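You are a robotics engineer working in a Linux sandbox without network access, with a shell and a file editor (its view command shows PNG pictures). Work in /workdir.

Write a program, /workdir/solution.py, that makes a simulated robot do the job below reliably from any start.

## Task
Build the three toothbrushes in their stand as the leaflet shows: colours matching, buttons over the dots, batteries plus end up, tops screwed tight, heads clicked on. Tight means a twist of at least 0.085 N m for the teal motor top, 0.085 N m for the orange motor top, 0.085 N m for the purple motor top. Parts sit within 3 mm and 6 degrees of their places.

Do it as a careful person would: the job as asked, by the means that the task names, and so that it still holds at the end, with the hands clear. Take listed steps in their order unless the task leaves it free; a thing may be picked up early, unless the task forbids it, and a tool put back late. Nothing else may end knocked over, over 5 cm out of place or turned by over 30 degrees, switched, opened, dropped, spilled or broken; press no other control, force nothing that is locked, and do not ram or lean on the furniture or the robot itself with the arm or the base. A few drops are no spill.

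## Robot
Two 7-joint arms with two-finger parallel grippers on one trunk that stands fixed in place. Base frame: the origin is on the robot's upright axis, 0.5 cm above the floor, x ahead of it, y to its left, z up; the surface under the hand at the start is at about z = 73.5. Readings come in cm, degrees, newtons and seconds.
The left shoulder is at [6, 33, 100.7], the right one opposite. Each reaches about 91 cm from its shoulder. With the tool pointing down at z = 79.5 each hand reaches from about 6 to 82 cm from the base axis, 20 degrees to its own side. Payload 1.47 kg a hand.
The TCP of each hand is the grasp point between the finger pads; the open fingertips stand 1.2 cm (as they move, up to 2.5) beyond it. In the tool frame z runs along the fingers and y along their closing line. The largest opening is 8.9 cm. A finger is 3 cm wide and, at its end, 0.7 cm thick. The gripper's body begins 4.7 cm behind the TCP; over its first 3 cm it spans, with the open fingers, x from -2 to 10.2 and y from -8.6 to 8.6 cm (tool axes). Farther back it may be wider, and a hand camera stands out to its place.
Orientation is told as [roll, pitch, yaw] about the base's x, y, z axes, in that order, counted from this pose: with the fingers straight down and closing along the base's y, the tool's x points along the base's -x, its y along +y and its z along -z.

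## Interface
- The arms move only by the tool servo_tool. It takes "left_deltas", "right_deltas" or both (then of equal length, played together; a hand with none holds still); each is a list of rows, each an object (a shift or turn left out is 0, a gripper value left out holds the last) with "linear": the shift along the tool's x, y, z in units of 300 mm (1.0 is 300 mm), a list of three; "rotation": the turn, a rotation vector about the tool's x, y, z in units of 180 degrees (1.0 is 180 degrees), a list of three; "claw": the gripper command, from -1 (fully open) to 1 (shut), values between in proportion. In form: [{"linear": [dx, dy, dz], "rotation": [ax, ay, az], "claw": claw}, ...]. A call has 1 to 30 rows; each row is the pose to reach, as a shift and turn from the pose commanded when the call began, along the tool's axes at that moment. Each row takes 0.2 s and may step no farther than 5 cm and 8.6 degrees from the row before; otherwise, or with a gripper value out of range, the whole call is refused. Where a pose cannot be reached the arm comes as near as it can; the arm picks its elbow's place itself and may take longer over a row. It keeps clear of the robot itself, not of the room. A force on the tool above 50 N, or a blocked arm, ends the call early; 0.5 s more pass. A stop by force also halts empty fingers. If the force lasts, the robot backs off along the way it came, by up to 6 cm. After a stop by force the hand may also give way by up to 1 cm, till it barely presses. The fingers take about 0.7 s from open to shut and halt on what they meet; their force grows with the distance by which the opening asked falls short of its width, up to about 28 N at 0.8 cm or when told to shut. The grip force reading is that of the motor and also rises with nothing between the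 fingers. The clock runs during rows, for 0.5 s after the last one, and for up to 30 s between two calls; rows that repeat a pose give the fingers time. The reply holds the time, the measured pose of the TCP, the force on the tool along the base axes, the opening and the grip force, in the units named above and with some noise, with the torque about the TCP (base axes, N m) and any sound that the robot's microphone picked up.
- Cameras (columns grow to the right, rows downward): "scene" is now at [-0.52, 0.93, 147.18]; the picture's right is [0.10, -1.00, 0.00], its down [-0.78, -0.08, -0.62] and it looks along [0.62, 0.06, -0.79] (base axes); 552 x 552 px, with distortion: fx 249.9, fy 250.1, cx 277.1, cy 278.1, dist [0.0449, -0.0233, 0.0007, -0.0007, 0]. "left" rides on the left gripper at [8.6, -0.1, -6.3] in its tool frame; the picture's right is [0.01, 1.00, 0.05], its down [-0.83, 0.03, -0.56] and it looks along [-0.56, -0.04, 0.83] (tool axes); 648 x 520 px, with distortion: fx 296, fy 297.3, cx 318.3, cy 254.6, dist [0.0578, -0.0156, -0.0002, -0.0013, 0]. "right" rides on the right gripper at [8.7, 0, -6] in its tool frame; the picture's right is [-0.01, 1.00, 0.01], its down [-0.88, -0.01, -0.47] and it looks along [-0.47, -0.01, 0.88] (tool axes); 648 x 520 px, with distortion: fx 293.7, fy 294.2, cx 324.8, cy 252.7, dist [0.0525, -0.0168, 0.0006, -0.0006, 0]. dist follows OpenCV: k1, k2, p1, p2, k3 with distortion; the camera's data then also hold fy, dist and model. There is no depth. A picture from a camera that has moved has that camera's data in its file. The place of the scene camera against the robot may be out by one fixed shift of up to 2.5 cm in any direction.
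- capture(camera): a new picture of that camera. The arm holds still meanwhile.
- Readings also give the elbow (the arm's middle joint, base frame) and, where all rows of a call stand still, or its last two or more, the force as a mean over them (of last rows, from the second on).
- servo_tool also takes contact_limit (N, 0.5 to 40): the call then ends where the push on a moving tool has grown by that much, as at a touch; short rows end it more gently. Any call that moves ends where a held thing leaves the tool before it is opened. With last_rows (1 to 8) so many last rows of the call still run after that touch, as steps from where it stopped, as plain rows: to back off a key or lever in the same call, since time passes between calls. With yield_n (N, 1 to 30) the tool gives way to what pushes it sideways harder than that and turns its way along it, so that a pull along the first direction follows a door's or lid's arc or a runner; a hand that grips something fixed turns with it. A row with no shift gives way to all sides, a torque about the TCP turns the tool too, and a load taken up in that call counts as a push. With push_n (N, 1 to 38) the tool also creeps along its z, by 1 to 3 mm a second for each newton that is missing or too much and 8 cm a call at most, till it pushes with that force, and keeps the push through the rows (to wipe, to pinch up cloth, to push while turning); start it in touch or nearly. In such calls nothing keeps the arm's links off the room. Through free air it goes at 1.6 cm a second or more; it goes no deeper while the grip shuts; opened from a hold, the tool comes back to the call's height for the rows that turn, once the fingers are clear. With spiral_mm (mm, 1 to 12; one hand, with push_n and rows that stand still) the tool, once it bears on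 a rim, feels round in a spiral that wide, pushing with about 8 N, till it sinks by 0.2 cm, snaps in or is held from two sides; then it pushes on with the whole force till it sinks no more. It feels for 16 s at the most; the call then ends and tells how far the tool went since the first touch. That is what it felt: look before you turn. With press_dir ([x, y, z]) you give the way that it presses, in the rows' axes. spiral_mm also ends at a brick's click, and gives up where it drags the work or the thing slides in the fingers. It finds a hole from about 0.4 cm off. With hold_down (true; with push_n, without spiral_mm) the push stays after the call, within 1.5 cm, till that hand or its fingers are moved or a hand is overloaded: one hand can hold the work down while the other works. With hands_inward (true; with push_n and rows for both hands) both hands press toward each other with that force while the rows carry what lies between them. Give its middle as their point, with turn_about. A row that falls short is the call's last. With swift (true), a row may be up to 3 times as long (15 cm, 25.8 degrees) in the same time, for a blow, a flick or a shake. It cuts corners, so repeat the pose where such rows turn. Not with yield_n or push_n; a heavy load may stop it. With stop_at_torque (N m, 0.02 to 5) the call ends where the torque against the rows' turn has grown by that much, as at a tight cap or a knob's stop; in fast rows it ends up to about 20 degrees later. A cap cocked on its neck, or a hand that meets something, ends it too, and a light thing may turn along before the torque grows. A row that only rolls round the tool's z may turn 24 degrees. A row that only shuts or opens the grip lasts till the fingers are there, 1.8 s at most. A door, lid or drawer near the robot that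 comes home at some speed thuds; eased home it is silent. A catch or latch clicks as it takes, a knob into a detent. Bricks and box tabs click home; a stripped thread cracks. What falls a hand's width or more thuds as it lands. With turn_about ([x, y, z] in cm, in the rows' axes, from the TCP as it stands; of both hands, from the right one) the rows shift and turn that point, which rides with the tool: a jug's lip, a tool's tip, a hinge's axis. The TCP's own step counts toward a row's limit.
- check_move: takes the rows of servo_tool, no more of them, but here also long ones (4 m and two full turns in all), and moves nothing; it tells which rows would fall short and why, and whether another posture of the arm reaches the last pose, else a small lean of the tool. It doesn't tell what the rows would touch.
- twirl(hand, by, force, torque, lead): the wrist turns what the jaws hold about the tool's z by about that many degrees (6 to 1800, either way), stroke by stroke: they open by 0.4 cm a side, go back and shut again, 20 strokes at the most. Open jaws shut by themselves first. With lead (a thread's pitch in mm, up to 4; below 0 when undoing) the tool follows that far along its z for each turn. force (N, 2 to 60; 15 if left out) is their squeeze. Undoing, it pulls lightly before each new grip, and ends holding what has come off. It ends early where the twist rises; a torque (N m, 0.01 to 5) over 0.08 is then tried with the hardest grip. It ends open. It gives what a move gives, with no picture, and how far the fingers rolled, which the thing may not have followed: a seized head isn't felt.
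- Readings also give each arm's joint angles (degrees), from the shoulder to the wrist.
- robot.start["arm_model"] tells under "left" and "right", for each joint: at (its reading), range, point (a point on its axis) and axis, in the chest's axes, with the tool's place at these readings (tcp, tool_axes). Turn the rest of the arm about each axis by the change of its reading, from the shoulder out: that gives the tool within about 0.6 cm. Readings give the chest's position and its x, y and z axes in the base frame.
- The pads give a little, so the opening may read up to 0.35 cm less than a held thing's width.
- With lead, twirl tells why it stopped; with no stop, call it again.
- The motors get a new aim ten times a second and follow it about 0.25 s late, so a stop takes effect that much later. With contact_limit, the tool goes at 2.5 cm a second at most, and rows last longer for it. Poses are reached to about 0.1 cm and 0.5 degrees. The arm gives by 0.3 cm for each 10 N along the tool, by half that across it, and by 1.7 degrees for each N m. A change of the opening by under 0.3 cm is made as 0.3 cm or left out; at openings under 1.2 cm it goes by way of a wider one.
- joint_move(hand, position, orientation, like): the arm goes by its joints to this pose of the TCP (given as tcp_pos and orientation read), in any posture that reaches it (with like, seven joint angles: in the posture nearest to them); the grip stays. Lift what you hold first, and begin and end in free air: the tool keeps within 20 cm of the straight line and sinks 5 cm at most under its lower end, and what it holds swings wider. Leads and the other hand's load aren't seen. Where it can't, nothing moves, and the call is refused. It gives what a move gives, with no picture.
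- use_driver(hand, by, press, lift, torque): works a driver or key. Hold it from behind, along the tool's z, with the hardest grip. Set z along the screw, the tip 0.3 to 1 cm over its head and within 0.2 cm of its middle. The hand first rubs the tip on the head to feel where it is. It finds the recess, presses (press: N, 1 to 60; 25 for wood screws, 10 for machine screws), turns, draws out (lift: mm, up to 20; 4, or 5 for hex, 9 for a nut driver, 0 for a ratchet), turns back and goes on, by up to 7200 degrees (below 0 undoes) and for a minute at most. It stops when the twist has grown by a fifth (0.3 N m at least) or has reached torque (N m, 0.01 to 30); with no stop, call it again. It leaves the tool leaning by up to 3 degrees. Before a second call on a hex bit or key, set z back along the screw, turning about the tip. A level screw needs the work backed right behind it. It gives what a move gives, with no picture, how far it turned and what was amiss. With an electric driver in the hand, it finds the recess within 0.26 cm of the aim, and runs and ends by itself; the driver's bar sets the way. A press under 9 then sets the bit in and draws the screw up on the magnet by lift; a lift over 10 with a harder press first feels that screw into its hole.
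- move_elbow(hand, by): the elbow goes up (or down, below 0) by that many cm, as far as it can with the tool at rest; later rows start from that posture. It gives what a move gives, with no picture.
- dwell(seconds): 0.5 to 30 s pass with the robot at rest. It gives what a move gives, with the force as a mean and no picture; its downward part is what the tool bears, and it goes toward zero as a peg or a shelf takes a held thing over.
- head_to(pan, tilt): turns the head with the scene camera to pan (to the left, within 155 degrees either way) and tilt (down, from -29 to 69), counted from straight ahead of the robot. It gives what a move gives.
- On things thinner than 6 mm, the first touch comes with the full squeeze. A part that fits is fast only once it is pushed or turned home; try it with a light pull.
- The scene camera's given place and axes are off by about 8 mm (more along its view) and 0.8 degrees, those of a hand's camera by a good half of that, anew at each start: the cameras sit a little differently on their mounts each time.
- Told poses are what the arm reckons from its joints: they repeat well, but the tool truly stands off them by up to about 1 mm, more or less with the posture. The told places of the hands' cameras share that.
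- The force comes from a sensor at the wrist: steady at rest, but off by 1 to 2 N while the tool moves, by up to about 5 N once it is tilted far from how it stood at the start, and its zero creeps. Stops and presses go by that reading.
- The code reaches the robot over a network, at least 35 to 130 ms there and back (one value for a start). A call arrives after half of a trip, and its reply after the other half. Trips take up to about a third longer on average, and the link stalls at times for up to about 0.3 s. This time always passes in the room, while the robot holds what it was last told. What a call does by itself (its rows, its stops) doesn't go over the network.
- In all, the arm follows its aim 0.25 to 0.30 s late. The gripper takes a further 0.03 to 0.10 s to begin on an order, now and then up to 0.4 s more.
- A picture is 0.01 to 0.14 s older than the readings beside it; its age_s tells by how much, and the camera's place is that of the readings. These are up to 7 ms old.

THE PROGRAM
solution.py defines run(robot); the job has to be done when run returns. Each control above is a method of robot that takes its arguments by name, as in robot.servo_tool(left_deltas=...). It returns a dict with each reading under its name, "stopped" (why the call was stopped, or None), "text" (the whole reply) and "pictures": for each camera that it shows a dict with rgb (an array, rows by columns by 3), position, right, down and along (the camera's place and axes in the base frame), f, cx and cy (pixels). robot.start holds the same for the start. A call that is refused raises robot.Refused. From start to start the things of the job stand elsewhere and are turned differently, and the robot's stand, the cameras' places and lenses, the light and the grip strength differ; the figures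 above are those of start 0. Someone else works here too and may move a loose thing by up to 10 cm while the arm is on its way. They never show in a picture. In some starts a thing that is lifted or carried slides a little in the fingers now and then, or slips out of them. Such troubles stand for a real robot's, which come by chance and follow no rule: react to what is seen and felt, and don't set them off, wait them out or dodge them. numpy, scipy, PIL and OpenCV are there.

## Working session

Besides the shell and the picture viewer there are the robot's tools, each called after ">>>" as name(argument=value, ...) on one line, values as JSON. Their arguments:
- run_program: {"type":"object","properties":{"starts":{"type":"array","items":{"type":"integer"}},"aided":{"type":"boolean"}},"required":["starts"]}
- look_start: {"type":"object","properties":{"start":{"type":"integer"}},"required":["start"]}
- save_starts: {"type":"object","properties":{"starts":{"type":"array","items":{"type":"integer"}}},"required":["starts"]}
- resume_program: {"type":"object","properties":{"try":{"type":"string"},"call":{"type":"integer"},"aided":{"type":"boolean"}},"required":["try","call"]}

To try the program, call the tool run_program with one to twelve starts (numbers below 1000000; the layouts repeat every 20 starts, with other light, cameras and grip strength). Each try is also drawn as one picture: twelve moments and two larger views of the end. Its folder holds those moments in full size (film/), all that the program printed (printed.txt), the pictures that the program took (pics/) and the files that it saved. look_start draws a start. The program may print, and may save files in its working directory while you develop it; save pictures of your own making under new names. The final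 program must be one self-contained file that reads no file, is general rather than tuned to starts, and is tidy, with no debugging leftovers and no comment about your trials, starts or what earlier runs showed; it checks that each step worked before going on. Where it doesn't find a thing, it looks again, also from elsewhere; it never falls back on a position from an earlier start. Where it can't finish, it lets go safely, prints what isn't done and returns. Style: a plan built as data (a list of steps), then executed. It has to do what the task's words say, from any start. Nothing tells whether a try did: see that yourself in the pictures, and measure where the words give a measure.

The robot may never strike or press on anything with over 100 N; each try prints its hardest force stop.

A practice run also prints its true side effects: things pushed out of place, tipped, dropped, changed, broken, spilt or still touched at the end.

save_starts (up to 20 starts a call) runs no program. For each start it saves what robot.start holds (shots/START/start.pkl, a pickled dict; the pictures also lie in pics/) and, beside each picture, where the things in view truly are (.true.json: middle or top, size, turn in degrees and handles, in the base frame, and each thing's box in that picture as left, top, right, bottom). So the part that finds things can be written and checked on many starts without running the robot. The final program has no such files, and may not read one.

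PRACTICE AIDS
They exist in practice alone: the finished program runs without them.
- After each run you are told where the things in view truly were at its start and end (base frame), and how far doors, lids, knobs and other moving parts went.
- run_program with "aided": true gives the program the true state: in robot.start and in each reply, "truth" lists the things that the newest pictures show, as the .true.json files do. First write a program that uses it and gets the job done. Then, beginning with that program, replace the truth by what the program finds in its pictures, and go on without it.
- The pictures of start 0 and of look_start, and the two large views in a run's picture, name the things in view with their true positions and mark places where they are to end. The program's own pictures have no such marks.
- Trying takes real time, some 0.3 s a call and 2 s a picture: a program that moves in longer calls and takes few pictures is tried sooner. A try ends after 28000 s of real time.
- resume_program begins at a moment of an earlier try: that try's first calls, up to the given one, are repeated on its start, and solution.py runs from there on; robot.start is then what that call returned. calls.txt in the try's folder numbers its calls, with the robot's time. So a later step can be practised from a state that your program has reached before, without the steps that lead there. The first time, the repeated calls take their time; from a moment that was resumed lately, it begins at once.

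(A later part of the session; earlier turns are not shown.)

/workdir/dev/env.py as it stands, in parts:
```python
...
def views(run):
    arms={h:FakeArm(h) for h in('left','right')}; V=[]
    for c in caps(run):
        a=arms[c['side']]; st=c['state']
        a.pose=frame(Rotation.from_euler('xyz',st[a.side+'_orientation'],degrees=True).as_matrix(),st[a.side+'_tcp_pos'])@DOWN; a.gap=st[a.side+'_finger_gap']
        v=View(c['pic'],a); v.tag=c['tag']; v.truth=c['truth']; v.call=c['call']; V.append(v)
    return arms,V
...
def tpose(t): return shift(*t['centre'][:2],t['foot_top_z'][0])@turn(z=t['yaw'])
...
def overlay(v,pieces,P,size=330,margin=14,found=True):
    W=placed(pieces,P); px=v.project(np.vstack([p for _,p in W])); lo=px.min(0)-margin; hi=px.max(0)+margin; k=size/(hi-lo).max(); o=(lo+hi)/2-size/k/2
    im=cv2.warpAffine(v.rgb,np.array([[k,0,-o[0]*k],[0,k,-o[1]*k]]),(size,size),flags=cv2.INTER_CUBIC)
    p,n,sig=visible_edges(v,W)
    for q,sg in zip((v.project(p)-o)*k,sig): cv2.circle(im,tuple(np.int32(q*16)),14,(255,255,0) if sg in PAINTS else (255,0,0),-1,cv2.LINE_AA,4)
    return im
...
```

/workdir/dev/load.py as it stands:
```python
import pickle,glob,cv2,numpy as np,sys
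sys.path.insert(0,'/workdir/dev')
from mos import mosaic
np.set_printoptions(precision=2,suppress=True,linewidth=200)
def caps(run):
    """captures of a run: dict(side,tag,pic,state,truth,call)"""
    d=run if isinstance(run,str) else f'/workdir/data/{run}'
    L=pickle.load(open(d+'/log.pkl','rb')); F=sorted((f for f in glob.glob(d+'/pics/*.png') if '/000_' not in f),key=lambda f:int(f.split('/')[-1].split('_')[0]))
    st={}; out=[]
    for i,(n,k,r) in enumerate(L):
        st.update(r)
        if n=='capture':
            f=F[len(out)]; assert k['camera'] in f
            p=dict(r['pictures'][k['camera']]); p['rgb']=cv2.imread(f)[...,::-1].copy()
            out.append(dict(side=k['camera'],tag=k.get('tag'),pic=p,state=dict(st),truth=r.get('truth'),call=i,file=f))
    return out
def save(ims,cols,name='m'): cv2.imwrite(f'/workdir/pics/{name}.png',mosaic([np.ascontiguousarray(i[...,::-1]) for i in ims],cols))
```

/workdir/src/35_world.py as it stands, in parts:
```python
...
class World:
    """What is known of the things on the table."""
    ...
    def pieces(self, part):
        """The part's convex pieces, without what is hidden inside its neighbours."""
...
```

```bash
cd /workdir && cat $(ls -d runs/* | tail -1)/dbg.txt | cut -c1-230
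```

```text
[0 0s] == survey the table cpu 0
[40 45s] == calibrate the cameras on the stand cpu 2
[78 92s] calibrated True [5, 5] 12 0.97 ERR[-0.03  0.05  0.01] yaw -0.4 scale 0.970
[78 92s] == find the parts cpu 4
[78 92s] == stand the purple brush's handle in its socket cpu 24
[88 131s] confirm purple brush's handle 3 0.86 moved [-0.03  0.02  0.  ] [ 0.    0.   10.74] ERR[-0.02 -0.    0.05] yaw 173.7 tilt 0.0/0
[88 131s] front purple brush's handle True ERR[-0.02 -0.    0.05] yaw -0.2 tilt 0.0/0
[88 131s] route purple brush's handle [(0.5, 'left', 0, True, array([47.49, -3.14]))]
[92 137s] confirm purple brush's handle 1 0.83 moved [0.01 0.01 0.  ] [0. 0. 0.] ERR[-0.01  0.01  0.05] yaw -0.2 tilt 0.0/0
[95 142s] gap purple brush's handle 2.39 2.37 27.50
[97 143s] hold purple brush's handle 0.41 0.64 [-0.51 -0.1   0.04] [ 0.28 -2.98 -0.01] nominal ERR[-0.02  0.02 -0.01] yaw -0.3 tilt 0.0/0 seen ERR[-0.33 -0.09 -0.05] yaw -0.3 tilt 3.0/0
[97 143s] SLID
[100 146s] hold purple brush's handle 0.68 0.61 [0.5  0.02 0.09] [-0.11  4.65 -0.  ] nominal ERR[-0.34 -0.08 -0.09] yaw -0.3 tilt 3.0/0 seen ERR[-0.16  0.03 -0.18] yaw -0.3 tilt 1.7/0
[104 152s] hold purple brush's handle 0.72 0.71 [0.5  0.15 0.18] [-0.76  5.71 -0.02] nominal ERR[ 0.23  0.31 -0.1 ] yaw -0.2 tilt 3.0/0 seen ERR[ 0.1   0.21 -0.28] yaw -0.2 tilt 2.7/0
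[104 152s] stand 75 0.95 [0.02 0.01] 0.01 ERR[-0.04  0.07  0.01] yaw -0.4 scale 0.970
[106 155s] lowered purple brush's handle [-0.02  0.    1.82] [-0.6, 0.4, 0.8]
[107 162s] STOP servo_tool stopped in row 3 (left hand): it sank and bears again, or is held from two sides; the commanded pose is now the measured one
[107 162s] SPIRAL purple brush's handle [ 0.18  0.39 -0.1 ] [0.0, 0.3, 1.1]
[116 174s] stand 144 0.97 [-0.01  0.05] 0.25 ERR[0.02 0.08 0.01] yaw -0.2 scale 0.970
[116 174s] confirm purple brush's handle 2 0.83 moved [-0.02 -0.04 -0.01] [-0.08  0.14 -0.81] ERR[-0.    0.06 -0.01] yaw 1.0 tilt 0.2/0
[116 174s] front purple brush's handle True ERR[-0.01  0.06 -0.01] yaw 0.7 tilt 0.2/0
[116 174s] inspect purple brush's handle [-0.05  0.01 -0.01] [ 0.11  0.12 -1.17]
[116 174s] == stand the orange brush's handle in its socket cpu 32
[125 190s] confirm orange brush's handle 3 0.88 moved [-0.02 -0.   -0.  ] [0.   0.   3.36] ERR[-0.07  0.04  0.03] yaw 175.7 tilt 0.0/0
[125 190s] front orange brush's handle True ERR[-0.07  0.04  0.03] yaw -0.6 tilt 0.0/0
[125 190s] route orange brush's handle [(0.4, 'left', 0, True, array([ 45.15, -10.  ]))]
[129 196s] confirm orange brush's handle 1 0.87 moved [0.02 0.02 0.  ] [0. 0. 0.] ERR[-0.05  0.06  0.03] yaw -0.6 tilt 0.0/0
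[132 201s] gap orange brush's handle 2.39 2.37 27.50
[134 202s] hold orange brush's handle 0.36 0.63 [-0.   -0.02 -0.05] [-0.19  0.63 -0.01] nominal ERR[ 0.03  0.   -0.  ] yaw -0.6 tilt 0.1/0 seen ERR[-0.02 -0.01  0.05] yaw -0.6 tilt 0.8/0
[134 202s] SLID
[137 205s] hold orange brush's handle 0.58 0.75 [0.05 0.07 0.04] [-0.16  0.08 -0.01] nominal ERR[-0.03  0.07 -0.  ] yaw -0.6 tilt 0.8/0 seen ERR[ 0.04  0.06 -0.04] yaw -0.6 tilt 0.9/0
[142 211s] hold orange brush's handle 0.76 0.81 [0.1  0.01 0.01] [-0.01  0.54 -0.01] nominal ERR[ 0.08  0.06 -0.  ] yaw -0.9 tilt 0.5/0 seen ERR[ 0.05  0.01 -0.01] yaw -0.9 tilt 1.1/0
[142 211s] stand 75 0.95 [-0.   -0.03] -0.01 ERR[0.04 0.07 0.01] yaw -0.2 scale 0.970
[144 215s] lowered orange brush's handle [ 0.04 -0.05  1.69] [-0.9, 0.8, 0.0]
[145 228s] SPIRAL orange brush's handle [-1.09  0.18  0.03] [4.8, 1.4, 6.8]
[155 242s] stand 117 0.97 [-0.12  0.99] 1.12 ERR[0.06 0.07 0.01] yaw -0.0 scale 0.970
[155 242s] confirm orange brush's handle 2 0.89 moved [-0.01 -0.03 -0.  ] [ 0.04 -0.19 -0.82] ERR[-0.03  0.05 -0.01] yaw 0.1 tilt 0.2/0
[155 242s] front orange brush's handle False ERR[-0.04  0.05 -0.01] yaw -146.3 tilt 0.2/0
[155 242s] inspect orange brush's handle [-0.05  0.03 -0.  ] [  -0.19    0.18 -147.28]
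[155 242s] == stand the teal brush's handle in its socket cpu 38
[166 260s] confirm teal brush's handle 3 0.84 moved [-0.01  0.01  0.  ] [  0.     0.   -29.32] ERR[-0.05  0.05  0.06] yaw -174.2 tilt 0.0/0
[166 260s] front teal brush's handle True ERR[-0.05  0.05  0.06] yaw -0.8 tilt 0.0/0
[166 260s] route teal brush's handle [(0.3, 'left', 0, True, array([ 42.07, -16.75]))]
[170 265s] confirm teal brush's handle 1 0.79 moved [ 0.03 -0.    0.  ] [ 0.  0. -0.] ERR[-0.01  0.05  0.06] yaw -0.8 tilt 0.0/0
[173 270s] gap teal brush's handle 2.39 2.37 27.70
[175 271s] hold teal brush's handle 0.25 0.78 [-0.64 -0.07  0.12] [-0.14 -3.27 -0.01] nominal ERR[0.02 0.07 0.05] yaw -0.9 tilt 0.1/0 seen ERR[-0.41  0.15 -0.08] yaw -0.9 tilt 3.3/0
[175 271s] SLID
[178 274s] hold teal brush's handle 0.71 0.67 [0.38 0.07 0.27] [-0.67  5.85 -0.01] nominal ERR[-0.36  0.11 -0.18] yaw -0.9 tilt 3.4/0 seen ERR[-0.34  0.08 -0.45] yaw -0.9 tilt 2.6/0
[183 279s] hold teal brush's handle 0.62 0.73 [ 0.06 -0.    0.07] [ 0.11  1.76 -0.  ] nominal ERR[ 0.2   0.35 -0.17] yaw -1.0 tilt 3.5/0 seen ERR[ 0.21  0.4  -0.23] yaw -1.0 tilt 1.7/0
[183 279s] stand 31 0.89 [ 0.01 -0.02] 0.02 ERR[0.09 0.08 0.01] yaw -0.0 scale 0.970
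[185 283s] lowered teal brush's handle [-0.02 -0.    1.75] [-0.4, 0.6, 0.7]
[186 292s] STOP servo_tool stopped in row 3 (left hand): it sank and bears again, or is held from two sides; the commanded pose is now the measured one
[186 292s] SPIRAL teal brush's handle [ 0.13  0.51 -0.12] [0.1, 0.2, 1.1]
[195 304s] stand 128 0.97 [0.01 0.04] 0.03 ERR[ 0.05 -0.    0.01] yaw 0.0 scale 0.970
[195 304s] confirm teal brush's handle 2 0.83 moved [-0.07 -0.   -0.04] [0.27 0.26 0.6 ] ERR[ 0.01  0.06 -0.04] yaw -0.4 tilt 0.4/0
[195 304s] front teal brush's handle True ERR[ 0.01  0.06 -0.04] yaw -0.5 tilt 0.4/0
[195 304s] inspect teal brush's handle [-0.02  0.07 -0.04] [ 0.32 -0.18  0.48]
[195 304s] == put the purple brush's battery in, plus end up cpu 44
[201 316s] confirm purple brush's battery 2 0.80 moved [ 0.01 -0.    0.  ] [0.   0.   5.26] ERR[-0.03  0.02 -0.02] tilt 0.0/0
[201 316s] route purple brush's battery [(0.1, 'left', 0, True, array([46.29, -2.88]))]
[205 322s] confirm purple brush's battery 1 0.84 moved [-0.   -0.01  0.  ] [ 0.  0. -0.] ERR[-0.03  0.01 -0.02] tilt 0.0/0
[208 327s] gap purple brush's battery 1.36 1.35 27.80
[210 328s] hold purple brush's battery 0.78 0.81 [ 0.   -0.01 -0.02] [ 0.05 -0.03 -0.  ] nominal ERR[-0.01  0.02 -0.02] tilt 0.2/1 seen ERR[-0.    0.02  0.01] tilt 0.2/1
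[213 331s] hold purple brush's battery 0.74 0.77 [-0.   -0.01 -0.01] [ 0.03 -0.12 -0.  ] nominal ERR[-0.02  0.08 -0.01] tilt 0.2/1 seen ERR[-0.01  0.08  0.  ] tilt 0.3/1
[216 334s] hold purple brush's battery 0.87 0.84 [0.   0.   0.05] [ 0.05 -0.2  -0.  ] nominal ERR[-0.01  0.02 -0.02] tilt 0.2/1 seen ERR[-0.02  0.01 -0.07] tilt 0.4/1
[216 334s] confirm purple brush's handle 1 0.78 moved [ 0.01 -0.06 -0.  ] [ 0.13 -0.   -2.1 ] ERR[-0.01 -0.05 -0.01] yaw -1.3 tilt 0.1/0
[218 341s] lowered purple brush's battery [0.05 0.01 0.39] [-0.3, 0.5, 0.5]
[227 353s] stand 172 0.98 [0.01 0.02] 0.05 ERR[0.03 0.01 0.01] yaw 0.1 scale 0.970
[227 353s] confirm purple brush's battery 2 0.78 moved [ 0.07  0.07 -0.01] [-0.5  -0.86  1.16] ERR[0.01 0.06 0.01] tilt 1.0/0
[227 353s] inspect purple brush's battery [ 0.09 -0.05 -0.01] [ -1.    -0.3  -58.84]
[227 353s] == put the orange brush's battery in, plus end up cpu 50
[233 364s] confirm orange brush's battery 2 0.92 moved [-0.03  0.01 -0.  ] [0.   0.   4.75] ERR[-0.03  0.06 -0.02] tilt 0.0/0
[233 364s] route orange brush's battery [(0.1, 'left', 0, True, array([44.14, -9.8 ]))]
[237 372s] confirm orange brush's battery 1 0.79 moved [0.05 0.   0.  ] [ 0.  0. -0.] ERR[ 0.02  0.06 -0.02] tilt 0.0/0
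[240 377s] gap orange brush's battery 1.36 1.35 27.80
[242 378s] hold orange brush's battery 0.83 0.85 [-0.07 -0.    0.02] [ 0.09 -0.18 -0.  ] nominal ERR[0.08 0.04 0.02] tilt 0.2/1 seen ERR[ 0.04  0.   -0.  ] tilt 0.4/1
[245 381s] hold orange brush's battery 0.74 0.93 [-0.07 -0.03 -0.05] [ 0.23 -0.62 -0.  ] nominal ERR[ 0.03  0.06 -0.01] tilt 0.2/1 seen ERR[-0.02  0.04  0.04] tilt 0.9/1
[249 385s] hold orange brush's battery 0.77 0.88 [-0.1   0.01 -0.01] [ 0.1  -0.45 -0.  ] nominal ERR[0.05 0.07 0.04] tilt 0.2/1 seen ERR[-0.    0.01  0.05] tilt 0.6/1
[249 385s] confirm orange brush's handle 1 0.76 moved [ 0.04 -0.03  0.  ] [ 0.06 -0.08 -0.19] ERR[ 0.06  0.06 -0.01] yaw -146.4 tilt 0.1/0
[251 390s] lowered orange brush's battery [-0.11 -0.23  3.71] [-0.6, 0.8, 1.3]
[252 405s] STOP servo_tool stopped in row 3 (left hand): it sank and bears again, or is held from two sides; the commanded pose is now the measured one
[252 405s] SPIRAL orange brush's battery [-0.01  0.06  0.34] [-0.1, 0.3, 1.7]
[261 419s] stand 176 0.98 [-0.01 -0.01] 0.02 ERR[ 0.04 -0.    0.01] yaw 0.1 scale 0.970
[261 419s] confirm orange brush's battery 2 0.82 moved [ 0.09 -0.04  0.01] [-0.41 -0.61  0.57] ERR[0.04 0.02 0.03] tilt 0.7/0
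[261 419s] inspect orange brush's battery [-0.01 -0.1   0.01] [ -0.74  -0.28 -74.43]
[261 419s] == put the teal brush's battery in, plus end up cpu 56
[267 432s] confirm teal brush's battery 2 0.89 moved [ 0.01  0.03 -0.01] [0.   0.   3.39] ERR[ 0.    0.   -0.03] tilt 0.0/0
[267 432s] route teal brush's battery [(0.4, 'left', 0, True, array([ 42.02, -16.77]))]
[271 437s] confirm teal brush's battery 1 0.82 moved [ 0.   -0.04  0.  ] [ 0.  0. -0.] ERR[ 0.01 -0.04 -0.03] tilt 0.0/0
[274 442s] gap teal brush's battery 1.36 1.35 27.80
[276 443s] hold teal brush's battery 0.76 0.75 [ 0.01 -0.   -0.02] [ 0.03 -0.19 -0.  ] nominal ERR[ 0.02  0.01 -0.01] tilt 0.1/1 seen ERR[0.   0.   0.01] tilt 0.1/1
[279 446s] hold teal brush's battery 0.79 0.87 [ 0.   -0.02 -0.07] [ 0.13 -0.31 -0.  ] nominal ERR[0.02 0.11 0.01] tilt 0.1/1 seen ERR[0.01 0.09 0.08] tilt 0.2/1
[282 450s] hold teal brush's battery 0.78 0.91 [-0.02 -0.01 -0.04] [ 0.1   0.14 -0.  ] nominal ERR[ 0.01  0.05 -0.03] tilt 0.0/1 seen ERR[0.03 0.04 0.01] tilt 0.2/1
[282 450s] confirm teal brush's handle 1 0.77 moved [ 0.01 -0.02  0.  ] [-0.3   0.06 -0.77] ERR[ 0.02  0.05 -0.04] yaw -1.2 tilt 0.3/0
[284 458s] lowered teal brush's battery [-0.03 -0.04  0.48] [-0.1, 0.6, 0.6]
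[293 471s] stand 174 0.98 [0. 0.] -0.01 ERR[ 0.04 -0.    0.01] yaw 0.1 scale 0.970
[293 471s] confirm teal brush's battery 2 0.81 moved [ 0.09 -0.02 -0.04] [ 0.09 -1.01 -0.77] ERR[ 0.08  0.03 -0.02] tilt 1.0/0
[293 471s] inspect teal brush's battery [ 0.01 -0.09 -0.04] [ -0.55  -0.94 -75.77]
[293 471s] == set the purple brush's top on cpu 61
[300 484s] confirm purple brush's top 2 0.96 moved [-0.   -0.01  0.01] [-0.    0.    0.16] ERR[-0.11  0.05  0.01] tilt 98.3/99
[300 484s] route purple brush's top [(2.7, 'right', 85, True, array([46.28, -2.95]))]
[307 494s] confirm purple brush's top 1 0.91 moved [-0.04 -0.03  0.  ] [-0.    0.    0.25] ERR[-0.16  0.02  0.01] tilt 98.3/99
[310 499s] gap purple brush's top 2.44 2.47 27.50
[312 500s] hold purple brush's top 0.72 0.80 [ 0.01  0.02 -0.13] [-0.03 -3.24  0.04] nominal ERR[-0.07  0.    0.03] tilt 98.3/99 seen ERR[-0.06 -0.02  0.01] tilt 101.4/99
[315 503s] hold purple brush's top 0.69 0.68 [ 0.03 -0.   -0.07] [ 0.01 -1.3   0.14] nominal ERR[-0.15 -0.02 -0.01] tilt 98.3/99 seen ERR[-0.12 -0.03 -0.01] tilt 99.5/99
[321 510s] hold purple brush's top 0.46 0.52 [ 0.05  0.01 -0.02] [-0.02 -0.86  0.02] nominal ERR[-0.05  0.07 -0.14] tilt 0.2/1 seen ERR[-0.06  0.04 -0.09] tilt 1.0/1
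[321 510s] confirm purple brush's handle 1 0.65 moved [0.02 0.08 0.  ] [ 0.08 -0.27  0.45] ERR[-0.02  0.02 -0.01] yaw -0.8 tilt 0.2/0
[323 516s] lowered purple brush's top [0.01 0.   0.13] [3.0, -1.5, 1.6]
[335 530s] stand 144 0.97 [-0.02  0.02] -0.03 ERR[ 0.01 -0.02  0.01] yaw 0.0 scale 0.970
[335 530s] confirm purple brush's top 2 0.69 moved [0.03 0.08 0.15] [-0.05  0.26  0.15] ERR[-0.01 -0.01 -0.09] tilt 0.3/0
[335 530s] inspect purple brush's top [ 0.09 -0.    0.15] [  -0.04    0.34 -134.85]
[335 530s] == screw the purple brush's top tight cpu 66
[335 530s] stroke right 0 150 0.00
[340 536s] confirm purple brush's top 1 0.61 moved [ 0.    0.02 -0.  ] [-0.05  0.    0.18] ERR[-0.01  0.01 -0.09] tilt 0.3/0
[343 541s] gap purple brush's top 2.39 2.47 27.90
[346 549s] turn 0 149.90 0.01 [0.4, -1.8, 0.8] [(-32.0, 85.0, 0), (59.0, 79.3, 0), (73.0, 75.9, 0)]
[352 567s] turn 149.90 150.00 0.02 [-1.8, -0.6, 1.2] [(180.0, 84.9, 1), (62.0, 79.3, 2), (73.0, 75.9, 0)]
[358 587s] turn 299.90 150.20 0.03 [-1.6, -2.0, 1.5] [(30.0, 84.8, 1), (60.0, 79.3, 1), (73.0, 75.9, 0)]
[363 596s] STOP servo_tool stopped in row 3 (right hand): the torque grew by the amount asked; the commanded pose is now the measured one
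[364 597s] turn 450.10 6.10 0.00 [0.7, -0.5, 1.4] [(26.0, 84.8, 1), (61.0, 79.3, 1), (73.0, 75.9, 0)]
[365 598s] STOP servo_tool stopped in row 3 (right hand): the torque grew by the amount asked; the commanded pose is now the measured one
[366 599s] turn 450.10 11.10 0.00 [0.9, -0.6, 0.9] [(21.0, 84.8, 1), (60.0, 79.3, 1), (73.0, 75.9, 0)]
[367 600s] STOP servo_tool stopped in row 3 (right hand): the torque grew by the amount asked; the commanded pose is now the measured one
[368 601s] turn 450.10 14.80 0.00 [0.5, -0.6, 0.9] [(17.0, 84.8, 1), (60.0, 79.3, 1), (73.0, 75.9, 0)]
[369 602s] STOP servo_tool stopped in row 3 (right hand): the torque grew by the amount asked; the commanded pose is now the measured one
[370 603s] turn 450.10 18.50 0.00 [0.3, -0.5, 0.5] [(13.0, 84.8, 1), (60.0, 79.3, 1), (73.0, 75.9, 0)]
[371 604s] STOP servo_tool stopped in row 3 (right hand): the torque grew by the amount asked; the commanded pose is now the measured one
[372 605s] turn 450.10 22.61 0.01 [0.5, -0.6, 1.1] [(9.0, 84.8, 1), (59.0, 79.3, 1), (73.0, 75.9, 0)]
[373 606s] STOP servo_tool stopped in row 3 (right hand): the torque grew by the amount asked; the commanded pose is now the measured one
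[374 607s] turn 450.10 25.71 0.01 [0.8, -0.4, 0.6] [(6.0, 84.8, 1), (59.0, 79.3, 1), (73.0, 75.9, 0)]
[375 608s] STOP servo_tool stopped in row 3 (right hand): the torque grew by the amount asked; the commanded pose is now the measured one
[376 609s] turn 450.10 29.11 0.05 [0.3, -0.6, 0.7] [(3.0, 84.8, 1), (56.0, 79.3, 1), (73.0, 75.9, 0)]
[378 611s] turn 450.10 30.61 0.06 [0.4, -0.5, 0.8] [(1.0, 84.8, 1), (54.0, 79.3, 1), (73.0, 75.9, 0)]
[380 613s] turn 450.10 32.81 0.09 [0.7, -0.6, 0.8] [(-1.0, 84.8, 1), (52.0, 79.3, 1), (73.0, 75.9, 0)]
[382 616s] turn 450.10 34.41 0.10 [0.8, -0.6, 1.1] [(-3.0, 84.8, 1), (50.0, 79.3, 1), (73.0, 75.9, 0)]
[384 618s] turn 450.10 36.41 0.09 [0.5, -0.8, 0.9] [(-5.0, 84.8, 1), (48.0, 79.3, 1), (73.0, 75.9, 0)]
[386 620s] turn 450.10 38.21 0.19 [0.6, -1.0, 0.9] [(-7.0, 84.8, 1), (47.0, 79.3, 1), (73.0, 75.9, 0)]
[387 621s] back [(9.0, 84.8, 1), (56.0, 79.3, 1), (73.0, 75.9, 0)]
[389 624s] == turn the button of the purple brush's handle over its dot cpu 68
[396 634s] stand 138 0.97 [0.   0.01] -0.08 ERR[ 0.01 -0.01  0.01] yaw -0.0 scale 0.970
[396 634s] confirm purple brush's handle 2 0.82 moved [ 0.12 -0.03 -0.05] [ -0.62  -1.59 -11.44] ERR[-0.01  0.03 -0.07] yaw 0.7 tilt 1.8/0
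[396 634s] front purple brush's handle True ERR[-0.02  0.04 -0.07] yaw 0.1 tilt 1.8/0
[396 634s] inspect purple brush's handle [-0.01 -0.13 -0.06] [ -1.82  -0.06 -14.9 ]
[396 634s] stroke right 0 15 0.00
[402 641s] confirm purple brush's top 1 0.67 moved [ 0.06 -0.02 -0.  ] [ 0.    0.15 -0.28] ERR[ 0.02 -0.11 -0.04] tilt 0.2/0
[405 646s] gap purple brush's top 2.39 2.47 27.90
[415 659s] stand 138 0.97 [ 0.02 -0.02] -0.00 ERR[ 0.03 -0.    0.01] yaw -0.0 scale 0.970
[415 659s] confirm purple brush's handle 2 0.74 moved [ 0.06  0.02 -0.02] [-0.57 -0.49 14.43] ERR[ 0.02 -0.03 -0.09] yaw -1.5 tilt 2.5/0
[415 659s] front purple brush's handle True ERR[ 0.02 -0.03 -0.09] yaw -0.5 tilt 2.5/0
[415 659s] inspect purple brush's handle [ 0.03 -0.18 -0.08] [-2.47  0.01  0.6 ]
[415 659s] == set the orange brush's top on cpu 74
[422 675s] confirm orange brush's top 2 0.94 moved [-0.01 -0.04 -0.03] [-0.    0.   -0.48] ERR[ 0.04 -0.04 -0.02] tilt 98.3/99
[422 675s] route orange brush's top [(1.8, 'right', 75, True, array([44.17, -9.85]))]
[426 682s] confirm orange brush's top 1 0.94 moved [-0.04 -0.02  0.  ] [ 0.    0.   -0.19] ERR[ 0.01 -0.07 -0.02] tilt 98.3/99
[429 687s] gap orange brush's top 2.48 2.47 28.30
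[431 688s] hold orange brush's top 0.73 0.84 [-0.06 -0.01 -0.06] [ 0.03 -1.38  0.11] nominal ERR[-0.   -0.12 -0.03] tilt 98.1/99 seen ERR[-0.   -0.16 -0.01] tilt 99.5/99
[434 691s] hold orange brush's top 0.47 0.56 [-0.03  0.01 -0.06] [-0.   -0.32  0.03] nominal ERR[-0.03 -0.13 -0.06] tilt 98.1/99 seen ERR[-0.02 -0.14 -0.  ] tilt 98.4/99
[439 698s] hold orange brush's top 0.39 0.63 [-0.13  0.01 -0.05] [ 0.02 -1.74  0.11] nominal ERR[-0.03  0.01 -0.08] tilt 0.1/1 seen ERR[-0.02  0.02 -0.19] tilt 1.8/1
[439 698s] confirm orange brush's handle 1 0.54 moved [0.01 0.   0.  ] [-0.08  0.05 -0.26] ERR[ 0.08 -0.05 -0.01] yaw -150.8 tilt 0.2/0
[439 698s] SETBACK the seat of the orange brush's top has moved
[439 698s] CRASH Traceback (most recent call last):
  File "solution.py", line 1549, in execute
    step.action(assembler, *step.arguments)
    ~~~~~~~~~~~^^^^^^^^^^^^^^^^^^^^^^^^^^^^
  File "solution.py", line 1445, in mount
    self.put(part, grip, seated)
    ~~~~~~~~^^^^^^^^^^^^^^^^^^^^
  File "solution.py", line 1421, in put
    raise Setback(f"the seat of the {part} has moved")
<run_path>.Setback: the seat of the orange brush's top has moved

During handling of the above exception, another exception occurred:

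Traceback (most recent call last):
  File "solution.py", line 1563, in run
    undone = execute(assembler, PREPARATION) or execute(assembler, assembly_plan(assembler.world))
                                                ~~~~~~~^^^^^^^^^^^^^^^^^^^^^^^^^^^^^^^^^^^^^^^^^^^
  File "solution.py", line 1554, in execute
    assembler.recover()
    ~~~~~~~~~~~~~~~~~^^
  File "solution.py", line 1507, in recover
    raise RuntimeError("no recovery yet")
RuntimeError: no recovery yet

[439 698s] real s 855.23 cpu 77.01
```

```bash
cd /workdir && cat >> dev/env.py <<'E'
def runworld(run,call):
    """world at the checkpoint at or before call, and the run's views"""
    d=_g.glob(f'/workdir/runs/{run}*')[0]; arms,V=views(d); ck=pickle.load(open(d+'/ck.pkl','rb'))
    words,dd,m=pickle.loads(ck[max(k for k in ck if k<=call)]); w=World(); P=dd.pop('parts'); w.__dict__.update(dd)
    for k,p in w.parts.items(): p.__dict__.update(P[k])
    arms['left'].mount,arms['right'].mount=m
    return w,{v.call:v for v in V}
def calls(run,a,b):
    L=pickle.load(open(_g.glob(f'/workdir/runs/{run}*')[0]+'/log.pkl','rb'))
    for i in range(a,b+1):
        n,k,r=L[i]; h='left' if 'left' in str(k) else 'right' if 'right' in str(k) else h
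        rows=k.get(h+'_deltas'); print(i,n,(len(rows),np.array(rows[-1].get('linear',[0]))*30,np.array(rows[-1].get('rotation',[0]))*180) if rows else '',{x:y for x,y in k.items() if x in('contact_limit','push_n','spiral_mm')},[r.get(h+'_'+x) for x in('tcp_pos','orientation','wrist_force')],r.get('t'),(r.get('stopped') or r.get('refused') or '')[:200],r.get('heard') or '')
E
cat > /tmp/b.py <<'E'
import sys,time; sys.path.insert(0,'/workdir/dev')
from env import *
calls('020',249,251); calls('020',142,144)
w,V=runworld('020',100); ims=[]
for c,col in((97,'purple'),(104,'purple'),(134,'orange'),(175,'teal'),(183,'teal')):
    v=V[c]; t=[t for t in v.truth if t['name']==col+' toothbrush handle'][0]
    ims.append(overlay(v,w.pieces(w.parts['handle',col]),tpose(t),440,30))
for c in (321,439,340): ims.append(cv2.resize(V[c].rgb[40:480,100:540],(440,440)))
save(ims,4)
E
python3 /tmp/b.py
```

```text
249 capture  {} [None, None, None] None  
250 servo_tool (3, array([-0.21,  0.09,  1.29]), array([0., 0., 0.])) {'contact_limit': 6} [[44.05, -10.01, 89.44], [-0.1, -0.1, -137.0], [0.2, 0.9, 0.7]] 387.4  
251 servo_tool (27, array([0.01, 0.01, 3.94]), array([0., 0., 0.])) {'contact_limit': 5} [[44.06, -10.07, 88.75], [-0.2, -0.1, -137.0], [-0.6, 0.8, 1.3]] 389.7 stopped in row 9 (left hand): the force on the tool changed by as much as was asked; the commanded pose now lies on the row's line, as far along as the tool got 
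142 capture  {} [None, None, None] None  
143 servo_tool (3, array([ 0.1 , -0.01,  1.37]), array([-0.01, -0.53,  0.27])) {'contact_limit': 6} [[45.19, -10.15, 84.29], [0.0, -0.6, 71.5], [-0.5, 0.7, 0.3]] 212.4  
144 servo_tool (19, array([0.03, 0.01, 2.83]), array([0., 0., 0.])) {'contact_limit': 5} [[45.16, -10.11, 83.34], [0.0, -0.6, 71.5], [-0.9, 0.8, 0.0]] 214.9 stopped in row 10 (left hand): the force on the tool changed by as much as was asked; the commanded pose now lies on the row's line, as far along as the tool got 
```

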